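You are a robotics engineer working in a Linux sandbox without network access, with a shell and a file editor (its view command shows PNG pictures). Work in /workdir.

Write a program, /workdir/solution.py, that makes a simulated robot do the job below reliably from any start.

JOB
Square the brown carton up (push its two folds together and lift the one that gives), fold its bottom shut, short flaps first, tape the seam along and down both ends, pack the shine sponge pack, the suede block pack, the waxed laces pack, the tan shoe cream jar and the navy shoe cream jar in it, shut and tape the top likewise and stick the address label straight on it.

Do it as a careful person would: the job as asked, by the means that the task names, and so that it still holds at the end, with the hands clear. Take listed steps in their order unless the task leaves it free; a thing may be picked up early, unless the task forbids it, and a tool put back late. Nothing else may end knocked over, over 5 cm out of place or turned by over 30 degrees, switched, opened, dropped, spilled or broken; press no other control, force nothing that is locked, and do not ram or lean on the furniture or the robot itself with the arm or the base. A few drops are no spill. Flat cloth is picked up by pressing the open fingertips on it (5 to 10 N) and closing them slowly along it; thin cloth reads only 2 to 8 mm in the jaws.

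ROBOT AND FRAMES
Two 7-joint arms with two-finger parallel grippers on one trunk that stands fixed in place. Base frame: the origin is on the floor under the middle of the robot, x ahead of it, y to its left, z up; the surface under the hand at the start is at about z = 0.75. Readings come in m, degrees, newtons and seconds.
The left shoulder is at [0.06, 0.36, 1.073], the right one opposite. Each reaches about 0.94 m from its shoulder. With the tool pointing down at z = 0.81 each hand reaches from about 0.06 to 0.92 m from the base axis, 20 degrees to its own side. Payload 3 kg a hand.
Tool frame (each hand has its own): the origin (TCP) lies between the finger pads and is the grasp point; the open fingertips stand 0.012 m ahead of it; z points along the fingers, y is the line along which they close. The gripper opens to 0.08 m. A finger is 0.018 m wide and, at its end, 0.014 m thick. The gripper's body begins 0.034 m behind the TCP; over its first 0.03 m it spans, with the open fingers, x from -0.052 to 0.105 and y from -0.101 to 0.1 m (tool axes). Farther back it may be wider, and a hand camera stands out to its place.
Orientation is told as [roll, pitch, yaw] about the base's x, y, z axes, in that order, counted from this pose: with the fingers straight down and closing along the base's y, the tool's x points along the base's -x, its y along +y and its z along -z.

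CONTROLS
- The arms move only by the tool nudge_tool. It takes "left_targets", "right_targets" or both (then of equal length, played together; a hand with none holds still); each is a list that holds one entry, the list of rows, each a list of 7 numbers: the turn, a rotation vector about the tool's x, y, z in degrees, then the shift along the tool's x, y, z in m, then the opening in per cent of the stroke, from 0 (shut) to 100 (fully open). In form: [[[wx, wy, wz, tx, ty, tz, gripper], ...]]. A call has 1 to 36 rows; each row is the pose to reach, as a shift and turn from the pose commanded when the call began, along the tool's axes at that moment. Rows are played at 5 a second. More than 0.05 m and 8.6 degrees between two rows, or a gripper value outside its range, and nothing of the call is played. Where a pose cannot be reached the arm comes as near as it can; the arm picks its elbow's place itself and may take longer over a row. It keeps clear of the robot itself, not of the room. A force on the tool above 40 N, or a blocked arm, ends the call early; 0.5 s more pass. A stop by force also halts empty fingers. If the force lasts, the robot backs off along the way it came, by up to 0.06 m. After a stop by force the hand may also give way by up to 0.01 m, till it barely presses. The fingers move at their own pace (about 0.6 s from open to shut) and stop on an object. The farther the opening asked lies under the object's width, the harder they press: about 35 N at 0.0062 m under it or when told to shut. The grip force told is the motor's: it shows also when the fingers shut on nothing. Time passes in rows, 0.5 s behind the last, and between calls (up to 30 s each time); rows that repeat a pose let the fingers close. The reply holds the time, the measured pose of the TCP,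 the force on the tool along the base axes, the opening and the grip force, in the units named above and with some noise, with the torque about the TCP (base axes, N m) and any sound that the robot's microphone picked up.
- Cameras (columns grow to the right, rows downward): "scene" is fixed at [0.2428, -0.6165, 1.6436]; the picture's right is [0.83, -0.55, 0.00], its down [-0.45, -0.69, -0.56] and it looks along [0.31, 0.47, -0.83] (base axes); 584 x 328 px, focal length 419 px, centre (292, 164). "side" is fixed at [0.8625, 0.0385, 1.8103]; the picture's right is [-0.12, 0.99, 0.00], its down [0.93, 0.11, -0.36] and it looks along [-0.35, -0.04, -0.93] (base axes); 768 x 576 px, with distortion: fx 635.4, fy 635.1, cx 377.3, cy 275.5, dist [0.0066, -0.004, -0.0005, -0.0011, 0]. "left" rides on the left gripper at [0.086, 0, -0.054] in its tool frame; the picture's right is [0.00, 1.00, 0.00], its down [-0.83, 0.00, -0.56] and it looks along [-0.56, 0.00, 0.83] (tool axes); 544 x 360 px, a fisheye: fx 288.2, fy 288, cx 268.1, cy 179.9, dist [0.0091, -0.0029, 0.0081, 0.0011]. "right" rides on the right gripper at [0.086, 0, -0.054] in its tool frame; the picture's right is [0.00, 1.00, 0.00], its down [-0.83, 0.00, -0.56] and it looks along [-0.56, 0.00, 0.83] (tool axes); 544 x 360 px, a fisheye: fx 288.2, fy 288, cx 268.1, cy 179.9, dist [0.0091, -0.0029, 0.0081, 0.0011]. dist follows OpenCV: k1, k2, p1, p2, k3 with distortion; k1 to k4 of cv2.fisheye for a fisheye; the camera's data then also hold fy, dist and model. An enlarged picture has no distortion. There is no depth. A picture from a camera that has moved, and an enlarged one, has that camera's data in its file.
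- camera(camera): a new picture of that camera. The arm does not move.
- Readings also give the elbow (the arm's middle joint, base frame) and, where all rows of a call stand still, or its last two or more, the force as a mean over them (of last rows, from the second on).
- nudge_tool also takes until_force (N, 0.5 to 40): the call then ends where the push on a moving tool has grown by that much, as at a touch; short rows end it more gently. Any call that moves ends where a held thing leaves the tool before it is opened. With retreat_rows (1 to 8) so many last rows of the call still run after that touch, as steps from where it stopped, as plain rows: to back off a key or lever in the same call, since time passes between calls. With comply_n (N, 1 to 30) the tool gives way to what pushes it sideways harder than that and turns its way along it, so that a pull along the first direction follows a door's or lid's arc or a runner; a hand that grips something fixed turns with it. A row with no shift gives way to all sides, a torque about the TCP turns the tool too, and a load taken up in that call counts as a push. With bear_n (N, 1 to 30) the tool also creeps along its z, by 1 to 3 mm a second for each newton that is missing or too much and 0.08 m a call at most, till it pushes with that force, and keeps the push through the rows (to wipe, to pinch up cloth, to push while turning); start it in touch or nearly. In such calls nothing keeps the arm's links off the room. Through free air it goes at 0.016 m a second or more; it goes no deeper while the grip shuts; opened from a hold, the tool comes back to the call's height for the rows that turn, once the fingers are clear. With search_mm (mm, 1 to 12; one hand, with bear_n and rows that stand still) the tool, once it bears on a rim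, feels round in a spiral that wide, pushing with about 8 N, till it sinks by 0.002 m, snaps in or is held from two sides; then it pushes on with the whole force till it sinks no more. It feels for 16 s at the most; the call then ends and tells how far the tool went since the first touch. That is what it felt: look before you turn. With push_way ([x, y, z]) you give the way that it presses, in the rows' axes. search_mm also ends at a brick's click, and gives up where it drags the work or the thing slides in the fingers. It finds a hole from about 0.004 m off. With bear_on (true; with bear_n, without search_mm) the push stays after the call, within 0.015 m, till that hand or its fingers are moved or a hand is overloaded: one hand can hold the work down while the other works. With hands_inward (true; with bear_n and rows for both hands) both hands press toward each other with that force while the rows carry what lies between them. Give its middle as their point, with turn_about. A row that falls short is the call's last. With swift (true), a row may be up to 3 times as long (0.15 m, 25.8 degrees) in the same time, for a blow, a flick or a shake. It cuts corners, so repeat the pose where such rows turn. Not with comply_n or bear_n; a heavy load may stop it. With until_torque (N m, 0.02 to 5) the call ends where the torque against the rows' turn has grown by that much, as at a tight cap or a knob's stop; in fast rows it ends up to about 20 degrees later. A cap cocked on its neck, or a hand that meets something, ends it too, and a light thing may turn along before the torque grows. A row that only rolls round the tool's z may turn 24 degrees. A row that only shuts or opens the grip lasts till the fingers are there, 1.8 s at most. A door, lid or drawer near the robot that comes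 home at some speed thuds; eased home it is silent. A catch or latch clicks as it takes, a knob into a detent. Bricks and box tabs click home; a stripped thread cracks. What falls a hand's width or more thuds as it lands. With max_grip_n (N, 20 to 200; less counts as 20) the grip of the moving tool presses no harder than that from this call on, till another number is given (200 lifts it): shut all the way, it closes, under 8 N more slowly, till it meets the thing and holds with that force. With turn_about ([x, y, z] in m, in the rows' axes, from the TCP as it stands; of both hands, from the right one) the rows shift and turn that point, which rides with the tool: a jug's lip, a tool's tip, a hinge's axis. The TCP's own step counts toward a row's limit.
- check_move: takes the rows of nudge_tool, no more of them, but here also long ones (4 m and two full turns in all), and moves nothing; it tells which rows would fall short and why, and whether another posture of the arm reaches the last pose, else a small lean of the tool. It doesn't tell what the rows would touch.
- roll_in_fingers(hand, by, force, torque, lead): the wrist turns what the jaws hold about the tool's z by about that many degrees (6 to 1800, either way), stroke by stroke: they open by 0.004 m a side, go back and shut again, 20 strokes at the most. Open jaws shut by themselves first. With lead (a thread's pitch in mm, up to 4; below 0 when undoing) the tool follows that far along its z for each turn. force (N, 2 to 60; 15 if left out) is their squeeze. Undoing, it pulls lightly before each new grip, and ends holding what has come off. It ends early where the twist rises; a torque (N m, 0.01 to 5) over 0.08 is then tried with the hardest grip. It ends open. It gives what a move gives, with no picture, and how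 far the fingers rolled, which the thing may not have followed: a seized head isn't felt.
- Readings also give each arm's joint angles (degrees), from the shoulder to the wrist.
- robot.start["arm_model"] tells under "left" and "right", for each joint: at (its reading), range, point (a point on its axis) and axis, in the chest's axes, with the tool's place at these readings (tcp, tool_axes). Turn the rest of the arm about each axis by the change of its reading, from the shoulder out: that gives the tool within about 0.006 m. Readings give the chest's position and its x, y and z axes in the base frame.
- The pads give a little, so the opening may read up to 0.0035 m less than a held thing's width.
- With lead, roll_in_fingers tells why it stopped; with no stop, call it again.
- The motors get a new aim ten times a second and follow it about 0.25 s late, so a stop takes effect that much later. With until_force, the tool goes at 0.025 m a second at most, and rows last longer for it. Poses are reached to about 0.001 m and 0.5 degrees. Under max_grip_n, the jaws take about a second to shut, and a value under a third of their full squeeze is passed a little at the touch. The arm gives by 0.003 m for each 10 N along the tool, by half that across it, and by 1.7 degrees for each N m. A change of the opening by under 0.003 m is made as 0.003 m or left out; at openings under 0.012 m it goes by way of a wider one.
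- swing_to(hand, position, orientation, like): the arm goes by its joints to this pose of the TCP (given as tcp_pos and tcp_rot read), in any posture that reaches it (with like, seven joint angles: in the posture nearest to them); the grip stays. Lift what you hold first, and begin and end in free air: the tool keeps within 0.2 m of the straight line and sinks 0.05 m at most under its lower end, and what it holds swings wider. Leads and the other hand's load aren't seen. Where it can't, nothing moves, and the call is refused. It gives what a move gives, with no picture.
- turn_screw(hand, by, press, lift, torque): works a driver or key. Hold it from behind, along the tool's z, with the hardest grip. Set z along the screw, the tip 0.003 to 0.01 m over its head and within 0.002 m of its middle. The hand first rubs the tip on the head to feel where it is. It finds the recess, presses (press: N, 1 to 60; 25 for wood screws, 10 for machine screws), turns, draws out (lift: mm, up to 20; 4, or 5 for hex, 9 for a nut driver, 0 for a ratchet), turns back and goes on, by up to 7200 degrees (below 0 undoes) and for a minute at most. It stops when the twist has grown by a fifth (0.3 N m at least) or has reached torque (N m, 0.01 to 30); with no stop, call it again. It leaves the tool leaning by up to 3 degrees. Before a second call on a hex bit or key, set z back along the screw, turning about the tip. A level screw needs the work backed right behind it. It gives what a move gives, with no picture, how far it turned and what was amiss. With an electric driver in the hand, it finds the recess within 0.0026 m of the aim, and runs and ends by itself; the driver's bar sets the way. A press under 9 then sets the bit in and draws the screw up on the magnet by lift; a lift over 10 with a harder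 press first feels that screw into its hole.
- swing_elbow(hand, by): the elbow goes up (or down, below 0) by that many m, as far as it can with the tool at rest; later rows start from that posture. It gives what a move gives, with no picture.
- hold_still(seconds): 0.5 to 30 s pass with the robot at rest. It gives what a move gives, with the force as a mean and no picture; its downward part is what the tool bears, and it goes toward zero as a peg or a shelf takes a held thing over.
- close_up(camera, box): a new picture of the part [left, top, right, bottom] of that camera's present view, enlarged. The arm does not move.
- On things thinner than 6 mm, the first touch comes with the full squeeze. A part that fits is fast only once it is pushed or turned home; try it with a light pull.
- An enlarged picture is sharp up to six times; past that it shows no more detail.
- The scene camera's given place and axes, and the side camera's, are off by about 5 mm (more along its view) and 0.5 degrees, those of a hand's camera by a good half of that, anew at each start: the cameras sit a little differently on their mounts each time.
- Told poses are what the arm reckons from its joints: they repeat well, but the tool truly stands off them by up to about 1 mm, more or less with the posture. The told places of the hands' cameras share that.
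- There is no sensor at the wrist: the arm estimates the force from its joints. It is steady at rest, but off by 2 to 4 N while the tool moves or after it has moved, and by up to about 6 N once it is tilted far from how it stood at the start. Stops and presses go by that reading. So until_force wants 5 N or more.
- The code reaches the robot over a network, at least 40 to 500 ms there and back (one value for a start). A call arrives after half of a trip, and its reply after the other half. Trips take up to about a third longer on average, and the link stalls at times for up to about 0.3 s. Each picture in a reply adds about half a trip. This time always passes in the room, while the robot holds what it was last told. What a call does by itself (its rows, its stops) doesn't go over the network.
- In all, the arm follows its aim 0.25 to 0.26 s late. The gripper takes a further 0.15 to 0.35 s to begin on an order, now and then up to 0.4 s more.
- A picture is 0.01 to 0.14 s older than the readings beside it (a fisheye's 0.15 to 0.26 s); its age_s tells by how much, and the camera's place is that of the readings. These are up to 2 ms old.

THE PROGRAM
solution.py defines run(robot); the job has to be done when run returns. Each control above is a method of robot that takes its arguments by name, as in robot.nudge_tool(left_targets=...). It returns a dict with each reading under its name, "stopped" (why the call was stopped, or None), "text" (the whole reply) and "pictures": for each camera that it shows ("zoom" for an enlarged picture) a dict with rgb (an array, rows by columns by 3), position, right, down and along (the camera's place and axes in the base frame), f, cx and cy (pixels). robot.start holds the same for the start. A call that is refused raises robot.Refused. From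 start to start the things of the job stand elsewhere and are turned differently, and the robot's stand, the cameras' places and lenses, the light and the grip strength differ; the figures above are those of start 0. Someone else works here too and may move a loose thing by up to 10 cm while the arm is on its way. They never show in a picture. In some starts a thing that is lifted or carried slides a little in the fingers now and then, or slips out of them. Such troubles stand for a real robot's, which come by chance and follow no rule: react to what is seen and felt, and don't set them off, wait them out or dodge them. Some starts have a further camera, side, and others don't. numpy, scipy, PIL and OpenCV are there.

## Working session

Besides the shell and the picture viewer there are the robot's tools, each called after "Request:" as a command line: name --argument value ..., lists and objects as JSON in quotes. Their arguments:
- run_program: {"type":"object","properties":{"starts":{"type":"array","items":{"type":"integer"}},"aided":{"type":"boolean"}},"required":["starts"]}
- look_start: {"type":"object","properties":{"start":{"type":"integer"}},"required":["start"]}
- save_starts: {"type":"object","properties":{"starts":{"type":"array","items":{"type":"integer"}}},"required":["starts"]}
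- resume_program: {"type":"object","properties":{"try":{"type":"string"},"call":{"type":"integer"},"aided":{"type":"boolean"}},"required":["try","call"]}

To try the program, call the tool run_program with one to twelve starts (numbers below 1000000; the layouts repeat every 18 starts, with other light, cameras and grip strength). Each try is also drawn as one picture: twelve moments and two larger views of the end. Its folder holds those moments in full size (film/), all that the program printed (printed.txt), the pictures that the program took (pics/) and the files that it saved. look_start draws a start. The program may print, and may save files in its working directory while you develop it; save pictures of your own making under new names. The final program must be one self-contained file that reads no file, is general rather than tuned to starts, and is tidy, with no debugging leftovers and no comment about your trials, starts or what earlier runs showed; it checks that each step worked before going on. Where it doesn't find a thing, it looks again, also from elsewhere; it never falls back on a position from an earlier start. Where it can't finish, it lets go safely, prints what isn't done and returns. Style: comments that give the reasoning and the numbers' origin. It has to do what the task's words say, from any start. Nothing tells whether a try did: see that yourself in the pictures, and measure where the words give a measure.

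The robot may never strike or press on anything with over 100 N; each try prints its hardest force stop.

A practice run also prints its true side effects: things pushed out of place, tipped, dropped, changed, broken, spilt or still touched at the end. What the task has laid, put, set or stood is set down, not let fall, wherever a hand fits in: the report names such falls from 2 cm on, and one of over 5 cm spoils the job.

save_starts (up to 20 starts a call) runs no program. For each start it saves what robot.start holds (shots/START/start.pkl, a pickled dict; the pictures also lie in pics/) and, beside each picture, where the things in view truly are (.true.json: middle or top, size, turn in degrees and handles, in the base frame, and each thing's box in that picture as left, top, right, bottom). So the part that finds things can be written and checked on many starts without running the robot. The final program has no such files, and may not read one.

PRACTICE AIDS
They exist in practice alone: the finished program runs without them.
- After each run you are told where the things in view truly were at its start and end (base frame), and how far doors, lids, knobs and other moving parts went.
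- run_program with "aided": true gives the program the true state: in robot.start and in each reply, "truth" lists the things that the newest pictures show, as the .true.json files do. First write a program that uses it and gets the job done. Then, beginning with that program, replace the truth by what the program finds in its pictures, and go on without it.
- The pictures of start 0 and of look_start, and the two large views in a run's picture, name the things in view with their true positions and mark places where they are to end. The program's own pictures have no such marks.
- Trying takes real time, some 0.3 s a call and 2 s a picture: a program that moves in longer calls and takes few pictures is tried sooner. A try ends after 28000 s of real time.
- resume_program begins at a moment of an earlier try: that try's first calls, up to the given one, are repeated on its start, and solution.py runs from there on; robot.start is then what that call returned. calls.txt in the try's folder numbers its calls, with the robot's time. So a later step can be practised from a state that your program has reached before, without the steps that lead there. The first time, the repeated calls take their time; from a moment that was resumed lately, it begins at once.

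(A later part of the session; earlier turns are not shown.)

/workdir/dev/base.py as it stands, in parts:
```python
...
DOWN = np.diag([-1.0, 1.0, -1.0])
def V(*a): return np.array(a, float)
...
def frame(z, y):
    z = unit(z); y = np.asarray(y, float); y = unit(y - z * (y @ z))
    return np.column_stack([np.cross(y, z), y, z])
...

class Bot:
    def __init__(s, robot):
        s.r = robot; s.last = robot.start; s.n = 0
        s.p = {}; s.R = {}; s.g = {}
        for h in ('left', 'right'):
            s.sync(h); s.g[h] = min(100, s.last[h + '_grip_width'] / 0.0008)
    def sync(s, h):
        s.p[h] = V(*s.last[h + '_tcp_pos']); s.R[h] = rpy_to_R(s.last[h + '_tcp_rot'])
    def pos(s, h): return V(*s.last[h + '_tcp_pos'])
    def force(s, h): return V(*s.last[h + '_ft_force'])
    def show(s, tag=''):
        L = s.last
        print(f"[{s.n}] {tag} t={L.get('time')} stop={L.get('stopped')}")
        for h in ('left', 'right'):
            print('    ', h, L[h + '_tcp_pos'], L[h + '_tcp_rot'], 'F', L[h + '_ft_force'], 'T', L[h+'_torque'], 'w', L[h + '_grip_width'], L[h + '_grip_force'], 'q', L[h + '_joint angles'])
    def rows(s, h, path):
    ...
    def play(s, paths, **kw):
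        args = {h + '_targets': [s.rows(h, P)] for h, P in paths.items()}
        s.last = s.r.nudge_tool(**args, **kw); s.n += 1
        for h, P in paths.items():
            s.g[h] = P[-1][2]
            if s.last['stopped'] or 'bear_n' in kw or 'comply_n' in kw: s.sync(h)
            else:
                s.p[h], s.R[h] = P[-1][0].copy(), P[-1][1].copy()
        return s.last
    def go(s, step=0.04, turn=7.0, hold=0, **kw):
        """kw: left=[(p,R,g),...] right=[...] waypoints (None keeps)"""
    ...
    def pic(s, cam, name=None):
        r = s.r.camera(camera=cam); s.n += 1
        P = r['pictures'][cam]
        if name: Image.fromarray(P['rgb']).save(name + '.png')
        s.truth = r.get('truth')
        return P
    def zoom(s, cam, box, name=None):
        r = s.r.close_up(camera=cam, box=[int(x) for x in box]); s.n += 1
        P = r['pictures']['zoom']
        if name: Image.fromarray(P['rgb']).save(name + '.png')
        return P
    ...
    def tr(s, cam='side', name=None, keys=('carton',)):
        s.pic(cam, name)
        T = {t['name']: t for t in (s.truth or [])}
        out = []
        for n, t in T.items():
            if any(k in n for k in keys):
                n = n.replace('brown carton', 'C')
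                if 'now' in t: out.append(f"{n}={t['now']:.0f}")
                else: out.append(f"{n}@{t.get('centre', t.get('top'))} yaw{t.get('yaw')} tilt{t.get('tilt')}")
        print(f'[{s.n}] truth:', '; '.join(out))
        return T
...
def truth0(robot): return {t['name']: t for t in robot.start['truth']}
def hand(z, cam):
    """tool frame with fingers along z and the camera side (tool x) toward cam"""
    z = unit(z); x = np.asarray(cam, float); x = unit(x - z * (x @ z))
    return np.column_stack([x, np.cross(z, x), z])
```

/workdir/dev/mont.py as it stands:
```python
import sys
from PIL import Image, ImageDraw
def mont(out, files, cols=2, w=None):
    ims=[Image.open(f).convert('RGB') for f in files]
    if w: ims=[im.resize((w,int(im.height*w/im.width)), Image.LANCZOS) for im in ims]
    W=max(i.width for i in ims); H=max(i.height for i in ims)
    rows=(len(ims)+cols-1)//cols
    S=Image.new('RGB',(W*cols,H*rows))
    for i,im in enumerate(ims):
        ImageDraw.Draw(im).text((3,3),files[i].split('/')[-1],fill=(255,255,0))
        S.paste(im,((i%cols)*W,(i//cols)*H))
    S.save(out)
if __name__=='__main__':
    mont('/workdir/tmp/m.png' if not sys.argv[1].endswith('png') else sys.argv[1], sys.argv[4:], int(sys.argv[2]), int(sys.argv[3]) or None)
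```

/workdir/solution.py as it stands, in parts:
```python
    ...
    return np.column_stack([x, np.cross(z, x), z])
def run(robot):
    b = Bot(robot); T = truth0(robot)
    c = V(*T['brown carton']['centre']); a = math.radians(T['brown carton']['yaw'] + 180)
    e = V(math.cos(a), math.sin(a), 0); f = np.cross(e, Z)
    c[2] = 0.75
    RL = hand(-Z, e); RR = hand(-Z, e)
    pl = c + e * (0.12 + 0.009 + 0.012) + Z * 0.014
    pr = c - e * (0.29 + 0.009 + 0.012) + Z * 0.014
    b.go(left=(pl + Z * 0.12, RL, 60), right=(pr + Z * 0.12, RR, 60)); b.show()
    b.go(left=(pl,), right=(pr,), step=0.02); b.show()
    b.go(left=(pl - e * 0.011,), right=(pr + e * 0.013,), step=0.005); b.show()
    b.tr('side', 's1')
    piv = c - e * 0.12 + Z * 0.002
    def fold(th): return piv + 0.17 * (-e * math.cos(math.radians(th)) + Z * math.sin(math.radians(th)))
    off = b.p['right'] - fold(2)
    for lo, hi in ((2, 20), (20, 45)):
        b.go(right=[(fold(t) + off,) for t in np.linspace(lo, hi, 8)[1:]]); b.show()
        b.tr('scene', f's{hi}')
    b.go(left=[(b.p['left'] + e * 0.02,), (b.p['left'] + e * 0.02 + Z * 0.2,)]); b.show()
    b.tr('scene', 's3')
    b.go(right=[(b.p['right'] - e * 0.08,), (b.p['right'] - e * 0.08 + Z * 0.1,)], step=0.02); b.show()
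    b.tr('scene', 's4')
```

View /workdir/tmp/a.png

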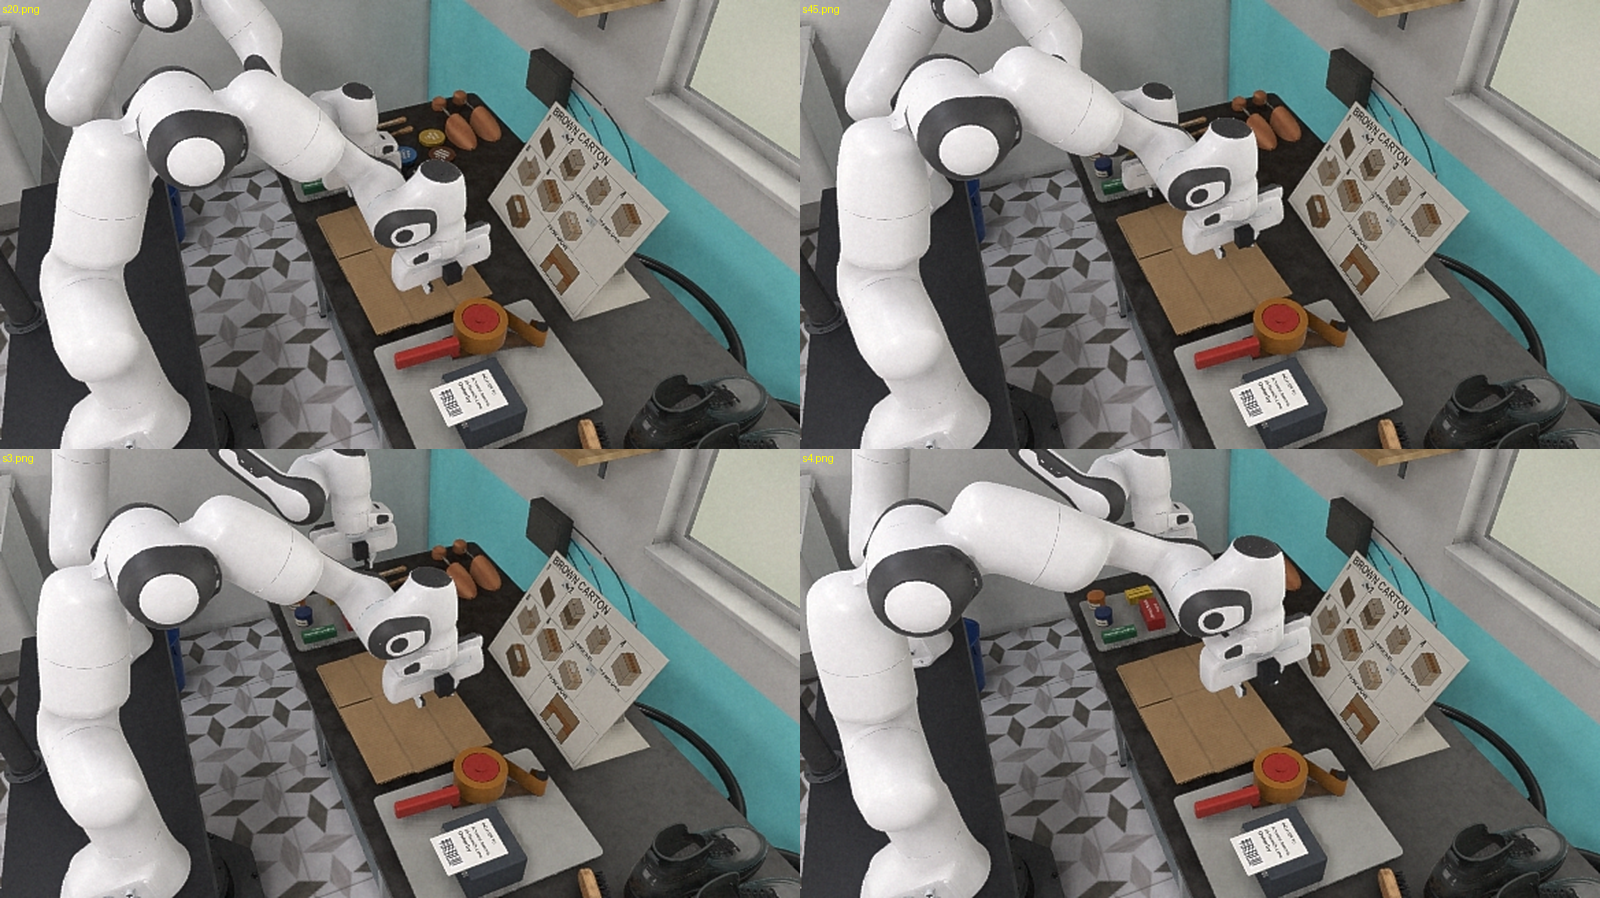

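```bash
cd /workdir; cat > dev/cam.py <<'E'
import numpy as np, cv2
def project(P, X):
    X = np.asarray(X, float); d = X - P['position']
    a, b, c = d @ P['right'], d @ P['down'], d @ P['along']
    fy = P.get('fy', P['f']); k = P.get('dist')
    if P.get('model') == 'fisheye':
        r = np.hypot(a, b) + 1e-12; th = np.arctan2(r, c); t2 = th * th
        s = th * (1 + t2 * (k[0] + t2 * (k[1] + t2 * (k[2] + t2 * k[3])))) / r
        x, y = a * s, b * s
    else:
        c = np.maximum(c, 1e-6); x, y = a / c, b / c
        if k is not None:
            r2 = x * x + y * y; g = 1 + r2 * (k[0] + r2 * (k[1] + r2 * k[4]))
            x, y = x * g + 2 * k[2] * x * y + k[3] * (r2 + 2 * x * x), y * g + k[2] * (r2 + 2 * y * y) + 2 * k[3] * x * y
    return np.stack([P['cx'] + P['f'] * x, P['cy'] + fy * y], -1)
def rays(P, uv):
    uv = np.asarray(uv, float); fy = P.get('fy', P['f']); k = P.get('dist')
    x = (uv[..., 0] - P['cx']) / P['f']; y = (uv[..., 1] - P['cy']) / fy
    if P.get('model') == 'fisheye':
        rd = np.hypot(x, y) + 1e-12; th = rd.copy()
        for _ in range(8):
            t2 = th * th; th = rd / (1 + t2 * (k[0] + t2 * (k[1] + t2 * (k[2] + t2 * k[3]))))
        a, b, c = x / rd * np.sin(th), y / rd * np.sin(th), np.cos(th)
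    else:
        a, b = x, y
        if k is not None:
            for _ in range(6):
                r2 = a * a + b * b; g = 1 + r2 * (k[0] + r2 * (k[1] + r2 * k[4]))
                a, b = (x - 2 * k[2] * a * b - k[3] * (r2 + 2 * a * a)) / g, (y - k[2] * (r2 + 2 * b * b) - 2 * k[3] * a * b) / g
        c = np.ones_like(a)
    d = a[..., None] * P['right'] + b[..., None] * P['down'] + c[..., None] * P['along']
    return d / np.linalg.norm(d, axis=-1, keepdims=True)
def on_z(P, uv, z):
    d = rays(P, uv); return P['position'] + d * ((z - P['position'][2]) / d[..., 2])[..., None]
def ortho(P, z, x0, x1, y0, y1, res):
    xs = np.arange(x1, x0, -res); ys = np.arange(y1, y0, -res)
    X = np.stack(list(np.meshgrid(xs, ys, indexing='ij')) + [np.full((len(xs), len(ys)), z)], -1)
    uv = project(P, X).astype(np.float32)
    return cv2.remap(P['rgb'], uv[..., 0], uv[..., 1], cv2.INTER_LINEAR)
def load(path):
    import json
    from PIL import Image
    P = json.load(open(path + '.json'))
    for k in ('position', 'right', 'down', 'along', 'dist'):
        if k in P: P[k] = np.array(P[k], float)
    P['rgb'] = np.array(Image.open(path + '.png').convert('RGB'))
    return P
E
python3 - <<'E'
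import sys; sys.path.insert(0,'dev')
from cam import *
from PIL import Image
out=[]
for i in (0,4,7,12,15,16):
    P=load(f'shots/{i}/pics/000_side')
    im=ortho(P,0.75,0.25,1.2,-0.75,0.65,0.002)
    for x in np.arange(0.3,1.2,0.1):
        r=int((1.2-x)/0.002); im[r,::4]=(255,255,0); cv2.putText(im,f'{x:.1f}',(0,r),0,0.4,(255,255,0))
    for y in np.arange(-0.7,0.65,0.1):
        c=int((0.65-y)/0.002); im[::4,c]=(255,255,0); cv2.putText(im,f'{y:.1f}',(c,10),0,0.4,(255,255,0))
    cv2.putText(im,f'start {i}',(30,460),0,0.7,(255,0,0),2)
    out.append(im)
Image.fromarray(np.vstack([np.hstack(out[i:i+2]) for i in (0,2,4)])).save('tmp/a.png')
E
```

```text
(no output)
```

View /workdir/tmp/a.png

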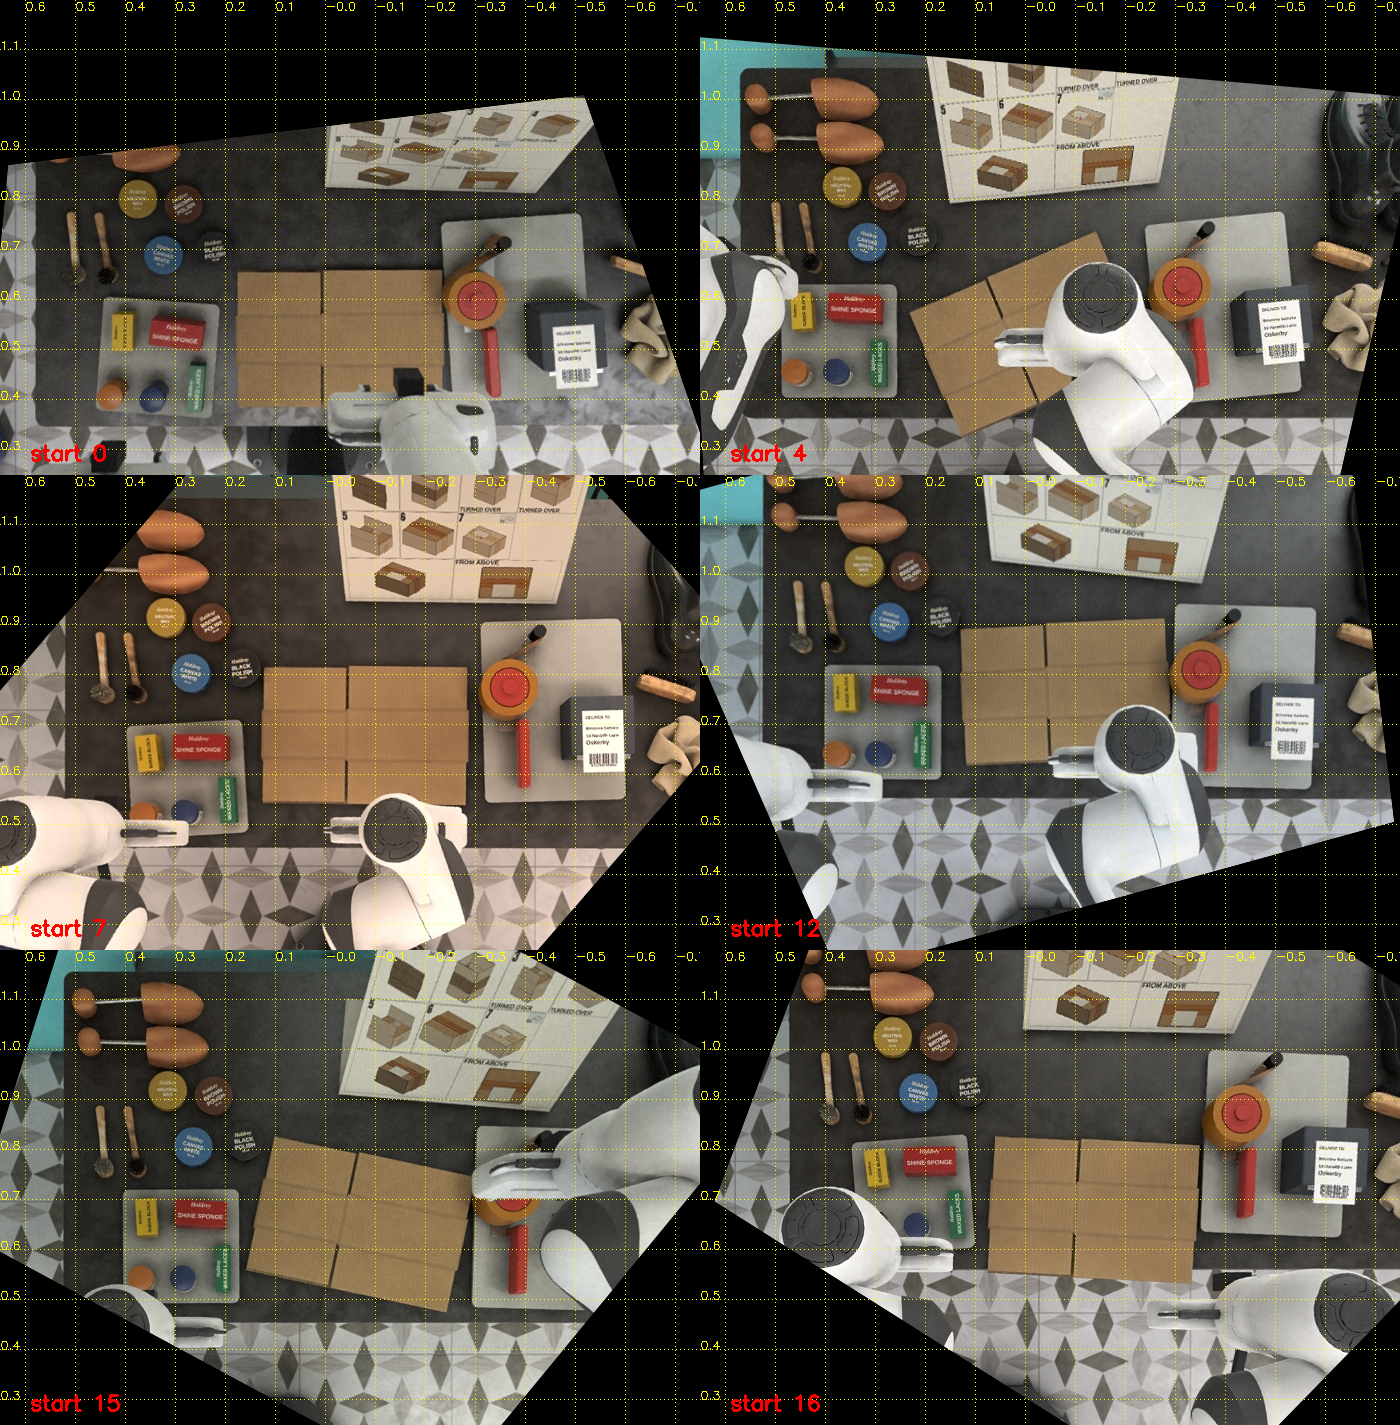

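```bash
cd /workdir; python3 - <<'E'
s=open('dev/base.py').read()
s=s.replace("class Bot:","""LOG = open('log.txt', 'w')
def log(*a): print(*a, file=LOG, flush=True)
class Stop(Exception): pass
class Bot:""")
s=s.replace("""        print(f"[{s.n}] {tag} t={L.get('time')} stop={L.get('stopped')}")
        for h in ('left', 'right'):
            print('    ', h,""","""        log(f"[{s.n}] {tag} t={L.get('time')} {(L.get('stopped') or '')[:100]}")
        for h in s.moved:
            log('    ', h[0],""")
s=s.replace("s.n = 0","s.n = 0; s.moved = ('left', 'right')")
s=s.replace("""s.last = s.r.nudge_tool(**args, **kw); s.n += 1
""","""s.last = s.r.nudge_tool(**args, **kw); s.n += 1; s.moved = tuple(paths)
        if s.last['stopped'] and not ('until_force' in kw or 'until_torque' in kw):
            s.show('STOP'); raise Stop(s.last['stopped'])
""")
s=s.replace("print(f'[{s.n}] truth:'","log(f'[{s.n}] truth:'")
s=s.replace("n = n.replace('brown carton', 'C')","n = n.replace('brown carton', 'C').replace(' flap','').replace('bottom','bot')")
s+='''
def run(robot):
    b = Bot(robot)
    try: main(robot, b)
    except (Stop, robot.Refused) as e:
        log('ABORT', e); print('ABORT', e); b.tr('side', 'abort_side'); b.tr('scene', 'abort_scene')
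'''
open('dev/base.py','w').write(s)
E
cat > dev/e4.py <<'E'
def main(robot, b):
    T = truth0(robot)
    c = V(*T['brown carton']['centre']); a = math.radians(T['brown carton']['yaw'] + 180)
    e = V(math.cos(a), math.sin(a), 0); f = np.cross(e, Z)
    c[2] = 0.75
    m = c - e * 0.085
    R0 = frame(-Z, e)
    b.go(right=(m + Z * 0.06, R0, 100), left=(V(0.45,0.3,1.0),)); b.show()
    b.go(right=(m + Z * 0.01,), until_force=5, step=0.01); b.show()
    m1 = V(0.45, -0.022, b.p['right'][2])
    b.go(right=(m1, DOWN), step=0.01, bear_n=4); b.show()
    b.go(right=(b.p['right'] + Z * 0.2,))
    T = b.tr('side', 's0')
    c = V(*T['brown carton inside']['top']); a = math.radians(T['brown carton inside']['yaw'] + 180)
    e = V(math.cos(a), math.sin(a), 0); f = np.cross(e, Z); c = c + f * 0.0445; c[2] = 0.75
    RL = hand(-Z, e); RR = hand(-Z, e)
    pl = c + e * (0.12 + 0.009 + 0.008) + Z * 0.014
    pr = c - e * (0.29 + 0.009 + 0.008) + Z * 0.016
    b.go(left=(pl + Z * 0.12, RL, 60), right=(pr + Z * 0.12, RR, 60)); b.show()
    b.go(left=(pl,), right=(pr,), step=0.02); b.show()
    b.go(left=(pl - e * 0.008,), right=(pr + e * 0.010,), step=0.005); b.show()
    b.tr('side', 's1')
    piv = c - e * 0.12 + Z * 0.002
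    def fold(th): return piv + 0.17 * (-e * math.cos(math.radians(th)) + Z * math.sin(math.radians(th)))
    off = b.p['right'] - fold(2)
    for lo, hi in ((2, 20), (20, 45)):
        b.go(right=[(fold(t) + off,) for t in np.linspace(lo, hi, 8)[1:]]); b.show()
        b.tr('scene', f's{hi}')
    b.go(left=[(b.p['left'] + e * 0.02,), (b.p['left'] + e * 0.02 + Z * 0.2,)]); b.show()
    b.tr('scene', 's3')
    b.go(right=[(b.p['right'] - e * 0.08,), (b.p['right'] - e * 0.08 + Z * 0.1,)], step=0.02); b.show()
    b.tr('scene', 's4')
E
cat dev/base.py dev/e4.py > solution.py
cat > dev/last.sh <<'E'
#!/bin/bash
# usage: last.sh cols width pic...
cd /workdir; R=$(ls -d runs/* | sort -V | tail -1); echo $R; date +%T
cut -c1-${W:-230} $R/log.txt | tail -${N:-60}
if [ $# -gt 2 ]; then c=$1; w=$2; shift; shift; F=""; for p in "$@"; do for q in $R/$p.png; do [ -f $q ] && F="$F $q"; done; done; python3 dev/mont.py tmp/a.png $c $w $F; fi
E
chmod +x dev/last.sh
```

```text
(no output)
```

Request:
run_program --starts '[0]' --aided true

```text
start 0: the program ran to its end; ended at 17 s after 9 calls; force stops 1, the hardest at 40 N; side effects: none; picture: runs/006_start0/film.png
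truly, at the start (base frame, m): brown carton middle [0.531, 0.048, 0.752], turned -90.0 degrees; shine sponge pack middle [0.551, 0.28, 0.777], turned -97.0 degrees; brown carton inside top [0.487, 0.048, 0.838], turned -90.0 degrees; suede block pack middle [0.553, 0.385, 0.772], turned -1.0 degrees; waxed laces pack middle [0.443, 0.245, 0.77], turned -4.0 degrees; tan shoe cream jar middle [0.434, 0.404, 0.779], turned -94.0 degrees; navy shoe cream jar middle [0.428, 0.324, 0.779], turned -94.0 degrees; address label middle [0.522, -0.466, 0.834], turned -86.0 degrees; order board middle [0.496, 0.324, 0.754], turned -94.0 degrees; brown carton back wall middle [0.532, -0.122, 0.762], turned to 178.0 degrees (shut 90.0, open 0.0); brown carton back top flap middle [0.626, -0.121, 0.762], turned to 0.0 degrees (shut 90.0, open 0.0); brown carton back bottom flap middle [0.438, -0.122, 0.762], turned to 0.0 degrees (shut 90.0, open 0.0); red tape gun middle [0.585, -0.304, 0.788], turned 4.0 degrees; brown carton front top flap middle [0.625, 0.049, 0.752], turned to 0.0 degrees (shut 90.0, open 0.0); brown carton left bottom flap middle [0.441, 0.083, 0.759], turned to 0.0 degrees (shut 90.0, open 0.0); brown carton left wall middle [0.531, 0.083, 0.759], turned to 2.0 degrees (shut 90.0, open 0.0)
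truly, at the end (base frame, m): brown carton middle [0.5, 0.055, 0.752], turned -96.0 degrees; shine sponge pack middle [0.551, 0.28, 0.777], turned -97.0 degrees; brown carton inside top [0.455, 0.059, 0.838], turned -96.0 degrees; suede block pack middle [0.553, 0.385, 0.772], turned -1.0 degrees; waxed laces pack middle [0.443, 0.245, 0.77], turned -4.0 degrees; tan shoe cream jar middle [0.434, 0.404, 0.779], turned -94.0 degrees; navy shoe cream jar middle [0.428, 0.324, 0.779], turned -94.0 degrees; address label middle [0.522, -0.466, 0.834], turned -86.0 degrees; brown carton left wall middle [0.503, 0.089, 0.759], turned to 2.0 degrees (shut 90.0, open 0.0); brown carton left bottom flap middle [0.414, 0.099, 0.759], turned to 0.0 degrees (shut 90.0, open 0.0); order board middle [0.496, 0.324, 0.754], turned -94.0 degrees; brown carton left top flap middle [0.593, 0.08, 0.759], turned to 0.0 degrees (shut 90.0, open 0.0); brown carton back wall middle [0.482, -0.114, 0.762], turned to 178.0 degrees (shut 90.0, open 0.0); red tape gun middle [0.585, -0.304, 0.788], turned 4.0 degrees; brown carton back top flap middle [0.575, -0.124, 0.762], turned to 0.0 degrees (shut 90.0, open 0.0); brown carton front bottom flap middle [0.406, 0.064, 0.752], turned to 0.0 degrees (shut 90.0, open 0.0)
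truly, parts that move: brown carton back wall turns from 90 (shut) to 0 (open) degrees: 178 at the start, 178 to 178 on the way, 178 at the end; brown carton back top flap turns from 90 (shut) to 0 (open) degrees: 0 at the start, 0 to 0 on the way, 0 at the end; brown carton back bottom flap turns from 90 (shut) to 0 (open) degrees: 0 at the start, 0 to 0 on the way, 0 at the end; brown carton front top flap turns from 90 (shut) to 0 (open) degrees: 0 at the start, 0 to 0.1 on the way, 0.1 at the end; brown carton left bottom flap turns from 90 (shut) to 0 (open) degrees: 0 at the start, 0 to 0 on the way, 0 at the end; brown carton left wall turns from 90 (shut) to 0 (open) degrees: 2 at the start, 2 to 2 on the way, 2 at the end; brown carton front bottom flap turns from 90 (shut) to 0 (open) degrees: 0 at the start, 0 to 0 on the way, 0 at the end; brown carton left top flap turns from 90 (shut) to 0 (open) degrees: 0 at the start, 0 to 0 on the way, 0 at the end
ABORT stopped in row 6 (right hand): the force on the tool passed its limit at 40 N (the readings are from after the stop); the commanded pose is now the measured one
```

```bash
cd /workdir; dev/last.sh 3 600 s0 s1 s20 s45 s3 s4 'abort*'
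```

```text
runs/006_start0
07:02:19
[1]  t=2.2 
     l [0.4495, 0.2999, 0.9997] [0.0, -0.1, -0.1] F [0.9, -0.5, 3.1] T [0.25, 0.06, 0.05] w 0.08 0.0 q [3.8, -21.2, 5.0, 152.4, 2.4, 48.7, 6.8]
     r [0.5309, -0.0366, 0.8102] [0.0, 0.1, 0.0] F [1.5, -0.8, 2.1] T [0.06, 0.12, -0.23] w 0.08 0.0 q [29.0, 28.7, 5.2, 122.0, -5.0, 29.6, 38.0]
[2]  t=4.8 stopped in row 5 (right hand): the force on the tool changed by as much as was asked; the commanded 
     r [0.5316, -0.0364, 0.7751] [-0.1, 0.0, 0.0] F [1.5, -1.1, 2.9] T [-0.05, 0.11, -0.03] w 0.08 0.0 q [29.5, 33.4, 4.5, 120.8, -5.7, 26.1, 38.5]
[3]  t=7.4 
     r [0.4495, -0.0224, 0.775] [-0.1, 0.0, -0.1] F [3.3, 0.6, -0.1] T [-0.13, 0.33, -0.17] w 0.08 0.0 q [35.5, 27.7, 4.6, 132.5, -6.3, 20.2, 45.5]
[5] truth: C@[0.5, 0.055, 0.752] yaw-96.0 tilt0; C inside@[0.455, 0.059, 0.838] yaw-96.0 tiltNone; C back wall=178; C back bot=0; C front bot=0; C left wall=2; C left bot=0; C back top=0; C front top=0
[6]  t=13.6 
     l [0.5127, 0.1903, 0.8842] [0.2, 0.1, -96.1] F [1.2, 0.3, 1.1] T [-0.01, 0.19, 0.16] w 0.048 0.0 q [14.4, 7.8, 6.0, 140.8, -1.8, 31.4, -74.2]
     r [0.4672, -0.2516, 0.8855] [-0.1, 0.4, -96.1] F [0.5, -0.1, 1.7] T [-0.06, 0.13, -0.07] w 0.048 0.0 q [17.6, -0.9, -2.7, 152.3, 0.7, 28.5, 110.3]
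[7] STOP t=15.8 stopped in row 6 (right hand): the force on the tool passed its limit at 40 N (the readings are from
     l [0.5137, 0.1908, 0.7675] [-0.2, 0.1, -95.9] F [0.1, 0.6, 1.5] T [0.06, 0.19, 0.08] w 0.048 0.1 q [15.7, 25.9, 3.8, 138.2, -6.0, 16.2, -71.0]
     r [0.4688, -0.2509, 0.7709] [0.0, 0.2, -95.9] F [2.2, -1.8, 2.0] T [0.07, 0.3, -0.05] w 0.0478 0.2 q [20.9, 20.2, -4.1, 149.6, 9.1, 10.2, 103.9]
ABORT stopped in row 6 (right hand): the force on the tool passed its limit at 40 N (the readings are from after the stop); the commanded pose is now the measured one
[8] truth: C@[0.5, 0.055, 0.752] yaw-96.0 tilt0; C inside@[0.455, 0.059, 0.838] yaw-96.0 tiltNone; C left wall=2; C left bot=0; C left top=0; C back wall=178; C back top=0; C front bot=0
[9] truth: C@[0.5, 0.055, 0.752] yaw-96.0 tilt0; C inside@[0.455, 0.059, 0.838] yaw-96.0 tiltNone; C left wall=2; C left bot=0; C left top=0; C back wall=178; C back top=0; C front bot=0
```

View /workdir/tmp/a.png

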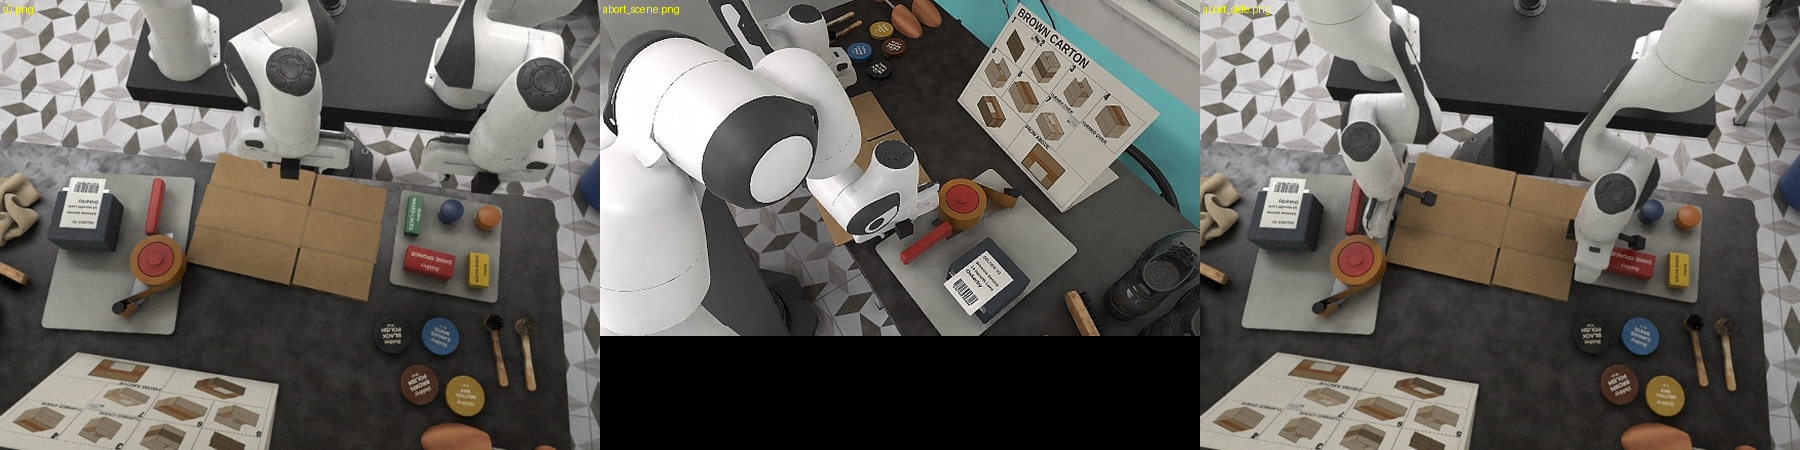

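```bash
cd /workdir; cat > dev/e4.py <<'E'
def carton(T):
    c = V(*T['brown carton inside']['top']); a = math.radians(T['brown carton inside']['yaw'] + 180)
    e = V(math.cos(a), math.sin(a), 0); f = np.cross(e, Z); c = c + f * 0.0445; c[2] = 0.75
    return c, e, f
def main(robot, b):
    T = truth0(robot)
    c, e, f = carton(T)
    m = c - e * 0.085 + f * (0.137 + 0.009 + 0.01)
    R0 = frame(-Z, e)
    b.go(right=(m + Z * 0.06, R0, 100), left=(V(0.45,0.3,1.0),))
    b.go(right=(m + Z * 0.0135,), step=0.01); b.show()
    m1 = V(0.425 + 0.146, -0.02, b.p['right'][2])
    b.go(right=(m1, DOWN), step=0.01); b.show()
    b.go(right=[(b.p['right'] + f * 0.01,), (b.p['right'] + Z * 0.2,)])
    T = b.tr('side', 's0')
    c, e, f = carton(T)
    RL = hand(-Z, e); RR = hand(-Z, e)
    pl = c + e * (0.12 + 0.009 + 0.008) + Z * 0.014
    pr = c - e * (0.29 + 0.009 + 0.006) + Z * 0.023
    b.go(left=(pl + Z * 0.12, RL, 60), right=(pr + Z * 0.12, RR, 60))
    b.go(left=(pl,), right=(pr,), step=0.02); b.show()
    b.go(left=(pl - e * 0.006,), right=(pr + e * 0.008,), step=0.005); b.show()
    b.go(right=(b.p['right'] - Z * 0.007,), step=0.005); b.show()
    b.go(right=(b.p['right'] + e * 0.003,), step=0.005); b.show()
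    b.tr('side', 's1')
    piv = c - e * 0.12 + Z * 0.002
    def fold(th): return piv + 0.17 * (-e * math.cos(math.radians(th)) + Z * math.sin(math.radians(th)))
    off = b.p['right'] - fold(2)
    for lo, hi in ((2, 20), (20, 45)):
        b.go(right=[(fold(t) + off,) for t in np.linspace(lo, hi, 8)[1:]]); b.show()
        b.tr('scene', f's{hi}')
    b.go(left=[(b.p['left'] + e * 0.02,), (b.p['left'] + e * 0.02 + Z * 0.2,)]); b.show()
    b.tr('scene', 's3')
    b.go(right=[(b.p['right'] - e * 0.08,), (b.p['right'] - e * 0.08 + Z * 0.1,)], step=0.02); b.show()
    b.tr('scene', 's4')
E
cat dev/base.py dev/e4.py > solution.py
```

```text
(no output)
```

Request:
run_program --starts '[0]' --aided true

```text
start 0: the program ran to its end; ended at 27 s after 16 calls; force stops 1, the hardest at 45 N; side effects: none; picture: runs/007_start0/film.png
truly, at the start (base frame, m): brown carton middle [0.531, 0.048, 0.752], turned -90.0 degrees; shine sponge pack middle [0.551, 0.28, 0.777], turned -97.0 degrees; brown carton inside top [0.487, 0.048, 0.838], turned -90.0 degrees; suede block pack middle [0.553, 0.385, 0.772], turned -1.0 degrees; waxed laces pack middle [0.443, 0.245, 0.77], turned -4.0 degrees; tan shoe cream jar middle [0.434, 0.404, 0.779], turned -94.0 degrees; navy shoe cream jar middle [0.428, 0.324, 0.779], turned -94.0 degrees; address label middle [0.522, -0.466, 0.834], turned -86.0 degrees; order board middle [0.496, 0.324, 0.754], turned -94.0 degrees; brown carton back wall middle [0.532, -0.122, 0.762], turned to 178.0 degrees (shut 90.0, open 0.0); brown carton back top flap middle [0.626, -0.121, 0.762], turned to 0.0 degrees (shut 90.0, open 0.0); brown carton back bottom flap middle [0.438, -0.122, 0.762], turned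 to 0.0 degrees (shut 90.0, open 0.0); red tape gun middle [0.585, -0.304, 0.788], turned 4.0 degrees; brown carton front top flap middle [0.625, 0.049, 0.752], turned to 0.0 degrees (shut 90.0, open 0.0); brown carton left bottom flap middle [0.441, 0.083, 0.759], turned to 0.0 degrees (shut 90.0, open 0.0); brown carton left wall middle [0.531, 0.083, 0.759], turned to 2.0 degrees (shut 90.0, open 0.0)
truly, at the end (base frame, m): brown carton middle [0.425, 0.073, 0.752], turned -90.0 degrees; shine sponge pack middle [0.55, 0.281, 0.777], turned -97.0 degrees; brown carton inside top [0.38, 0.073, 0.838], turned -90.0 degrees; suede block pack middle [0.553, 0.386, 0.772], turned -1.0 degrees; waxed laces pack middle [0.443, 0.246, 0.77], turned -4.0 degrees; tan shoe cream jar middle [0.435, 0.405, 0.779], turned -94.0 degrees; navy shoe cream jar middle [0.429, 0.325, 0.779], turned -94.0 degrees; address label middle [0.522, -0.466, 0.834], turned -86.0 degrees; brown carton left wall middle [0.425, 0.108, 0.759], turned to 2.0 degrees (shut 90.0, open 0.0); brown carton left bottom flap middle [0.335, 0.108, 0.758], turned to 0.2 degrees (shut 90.0, open 0.0); brown carton left top flap middle [0.515, 0.108, 0.758], turned to 0.2 degrees (shut 90.0, open 0.0); order board middle [0.496, 0.325, 0.754], turned -94.0 degrees; brown carton back wall middle [0.425, -0.097, 0.762], turned to 178.0 degrees (shut 90.0, open 0.0); brown carton front bottom flap middle [0.331, 0.073, 0.752], turned to -0.0 degrees (shut 90.0, open 0.0); brown carton front top flap middle [0.519, 0.073, 0.752], turned to -0.0 degrees (shut 90.0, open 0.0); brown carton back bottom flap middle [0.331, -0.097, 0.761], turned to 0.4 degrees (shut 90.0, open 0.0)
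truly, parts that move: brown carton back wall turns from 90 (shut) to 0 (open) degrees: 178 at the start, 178 to 178 on the way, 178 at the end; brown carton back top flap turns from 90 (shut) to 0 (open) degrees: 0 at the start, 0 to 0.4 on the way, 0.4 at the end; brown carton back bottom flap turns from 90 (shut) to 0 (open) degrees: 0 at the start, 0 to 0.4 on the way, 0.4 at the end; brown carton front top flap turns from 90 (shut) to 0 (open) degrees: 0 at the start, 0 to 0 on the way, -0 at the end; brown carton left bottom flap turns from 90 (shut) to 0 (open) degrees: 0 at the start, 0 to 0.2 on the way, 0.2 at the end; brown carton left wall turns from 90 (shut) to 0 (open) degrees: 2 at the start, 2 to 2 on the way, 2 at the end; brown carton left top flap turns from 90 (shut) to 0 (open) degrees: 0 at the start, 0 to 0.2 on the way, 0.2 at the end; brown carton front bottom flap turns from 90 (shut) to 0 (open) degrees: 0 at the start, 0 to 0 on the way, -0 at the end
ABORT stopped in row 6 (right hand): the force on the tool passed its limit at 45 N (the readings are from after the stop); the commanded pose is now the measured one
```

```bash
cd /workdir; W=170 dev/last.sh 3 600 s0 s1 s20 s45 s3 s4 'abort*'
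```

```text
runs/007_start0
07:04:33
[2]  t=4.3 
     r [0.6873, -0.0371, 0.7636] [0.0, 0.1, 0.0] F [1.7, -0.6, 2.0] T [0.02, 0.22, -0.06] w 0.08 0.1 q [24.8, 52.3, 2.9, 85.9, -3.3, 42.0, 29.1]
[3]  t=7.5 
     r [0.5707, -0.0199, 0.7639] [0.0, 0.0, 0.0] F [2.9, 0.3, -0.3] T [-0.14, 0.27, -0.18] w 0.08 0.1 q [30.5, 39.5, 3.1, 111.0, -4.0, 29.6, 36.3]
[5] truth: C@[0.425, 0.061, 0.752] yaw-90.0 tilt0; C inside@[0.38, 0.061, 0.838] yaw-90.0 tiltNone; C back top=0; C front top=-0; C left top=0; C back wall=178; C left wa
[7]  t=16.2 
     l [0.4243, 0.1981, 0.7636] [0.0, 0.1, -89.9] F [0.4, 0.4, 0.8] T [0.07, 0.18, 0.15] w 0.048 0.1 q [22.0, 19.7, 1.1, 153.6, -3.7, 6.7, -63.1]
     r [0.4246, -0.2434, 0.7729] [0.1, 0.0, -90.1] F [1.6, 0.7, 0.7] T [-0.17, 0.19, -0.19] w 0.048 0.1 q [22.8, 16.7, -3.1, 156.8, 8.2, 6.5, 101.7]
[8]  t=17.5 
     l [0.4247, 0.192, 0.7639] [0.0, 0.1, -89.8] F [0.3, 0.2, 2.3] T [0.03, 0.16, 0.12] w 0.048 0.1 q [22.8, 19.9, 1.2, 153.1, -3.7, 7.1, -62.3]
     r [0.4247, -0.2356, 0.773] [0.1, 0.0, -90.1] F [1.9, -0.4, 1.7] T [-0.11, 0.19, -0.09] w 0.048 0.0 q [24.2, 16.9, -3.4, 156.4, 8.2, 6.7, 102.9]
[9]  t=18.7 
     r [0.4245, -0.2358, 0.7659] [0.1, 0.0, -90.1] F [2.0, -1.0, 2.0] T [-0.03, 0.16, 0.02] w 0.048 0.0 q [23.6, 18.4, -2.7, 156.1, 8.6, 5.5, 102.5]
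[10]  t=19.7 
     r [0.4244, -0.2344, 0.7658] [0.1, -0.1, -90.1] F [2.4, -4.6, 1.9] T [-0.05, 0.17, 0.02] w 0.048 0.0 q [24.0, 18.4, -2.9, 155.9, 8.6, 5.7, 102.8]
[11] truth: C@[0.425, 0.064, 0.752] yaw-90.0 tilt0; C inside@[0.381, 0.064, 0.838] yaw-90.0 tiltNone; C left wall=2; C back wall=178; C left bot=0; C left top=0; C front 
[12]  t=22.8 
     r [0.4241, -0.2272, 0.8174] [-0.1, -0.3, -90.2] F [-0.7, -14.1, 2.2] T [-0.27, -0.12, -0.13] w 0.048 0.2 q [29.1, 7.7, -8.2, 157.8, 3.3, 14.8, 108.0]
[13] truth: C@[0.425, 0.068, 0.767] yaw-90.0 tilt7; C inside@[0.38, 0.079, 0.853] yaw-90.0 tiltNone; C left wall=2; C left bot=0; C back wall=178; C left top=0; C front b
[14] STOP t=25.3 stopped in row 6 (right hand): the force on the tool passed its limit at 45 N (the readings are from
     r [0.4245, -0.2121, 0.8594] [-0.4, -0.8, -90.1] F [0.0, -0.7, 0.6] T [0.09, 0.05, 0.07] w 0.048 0.0 q [30.3, 0.0, -8.2, 157.1, -1.4, 23.5, 113.4]
ABORT stopped in row 6 (right hand): the force on the tool passed its limit at 45 N (the readings are from after the stop); the commanded pose is now the measured one
[15] truth: C@[0.425, 0.073, 0.752] yaw-90.0 tilt0; C inside@[0.38, 0.073, 0.838] yaw-90.0 tiltNone; C left wall=2; C left bot=0; C left top=0; C back wall=178; C front b
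[16] truth: C@[0.425, 0.073, 0.752] yaw-90.0 tilt0; C inside@[0.38, 0.073, 0.838] yaw-90.0 tiltNone; C left wall=2; C left bot=0; C left top=0; C back wall=178; C front b
```

View /workdir/tmp/a.png

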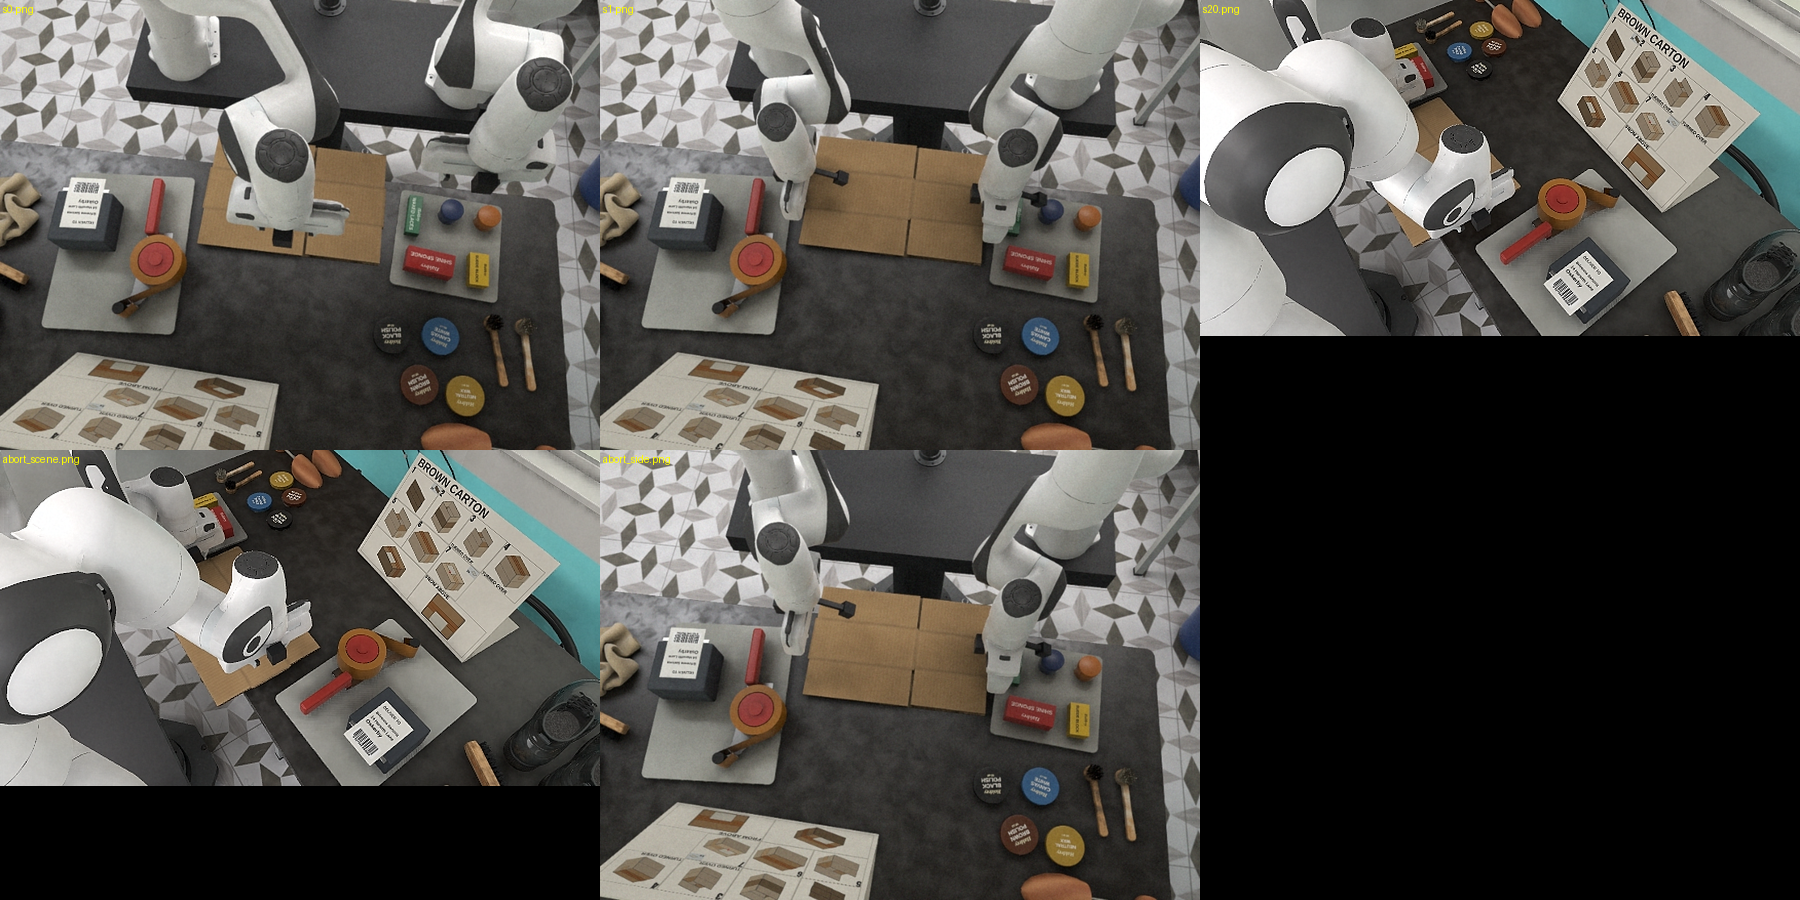

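```bash
cd /workdir; sed -i 's/out.append(f"{n}={t\[.now.\]:.0f}")/out.append(f"{n}={t[chr(110)+chr(111)+chr(119)]:.1f}")/' dev/base.py; python3 - <<'E'
s=open('/workdir/dev/base.py').read()
s=s.replace("chr(110)+chr(111)+chr(119)","'now'")
s=s.replace("if any(k in n for k in keys):","if any(k in n for k in keys) and 'inside' not in n:")
s=s.replace("n.replace('brown carton', 'C')","n.replace('brown carton ', '').replace('brown carton', 'C')")
s=s.replace("""log('    ', h[0], L[h + '_tcp_pos'], L[h + '_tcp_rot'], 'F', L[h + '_ft_force'], 'T', L[h+'_torque'], 'w', L[h + '_grip_width'], L[h + '_grip_force'], 'q', L[h + '_joint angles'])""",
"""log('  ', h[0], *[str(x).replace(' ', '') for x in (L[h + '_tcp_pos'], [round(v) for v in L[h + '_tcp_rot']], 'F', L[h + '_ft_force'], 'w', L[h + '_grip_width'], round(L[h + '_grip_force']))], *(('T', L[h+'_torque'], 'q', [round(v) for v in L[h + '_joint angles']]) if full else ()))""")
s=s.replace("def show(s, tag=''):","def show(s, tag='', full=False):")
open('/workdir/dev/base.py','w').write(s)
E
cat > dev/e5.py <<'E'
def main(robot, b):
    e = V(0,1,0)
    p = b.p['right'].copy()
    for d in (0.003, 0.006, 0.009):
        b.go(right=(p + e * d,), step=0.001); b.show(f'sq {d}')
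    b.tr('side', keys=('wall',))
    for d in (0.003, 0.006, 0.010):
        b.go(right=(p + e * 0.009 + Z * d,), step=0.001); b.show(f'up {d}')
        b.tr('side', keys=('carton',))
    b.zoom('right', [170,200,370,360], 'z1')
    b.zoom('left', [170,200,370,360], 'z2')
E
cat dev/base.py dev/e5.py > solution.py; cat runs/007_start0/calls.txt
```

```text
1 2.4 s nudge_tool
2 4.3 s nudge_tool
3 7.5 s nudge_tool
4 9.9 s nudge_tool
5 10.2 s camera
6 14.0 s nudge_tool
7 16.2 s nudge_tool
8 17.5 s nudge_tool
9 18.7 s nudge_tool
10 19.7 s nudge_tool
11 20.1 s camera
12 22.8 s nudge_tool
13 23.1 s camera
14 25.3 s nudge_tool
15 25.6 s camera
16 26.4 s camera
```

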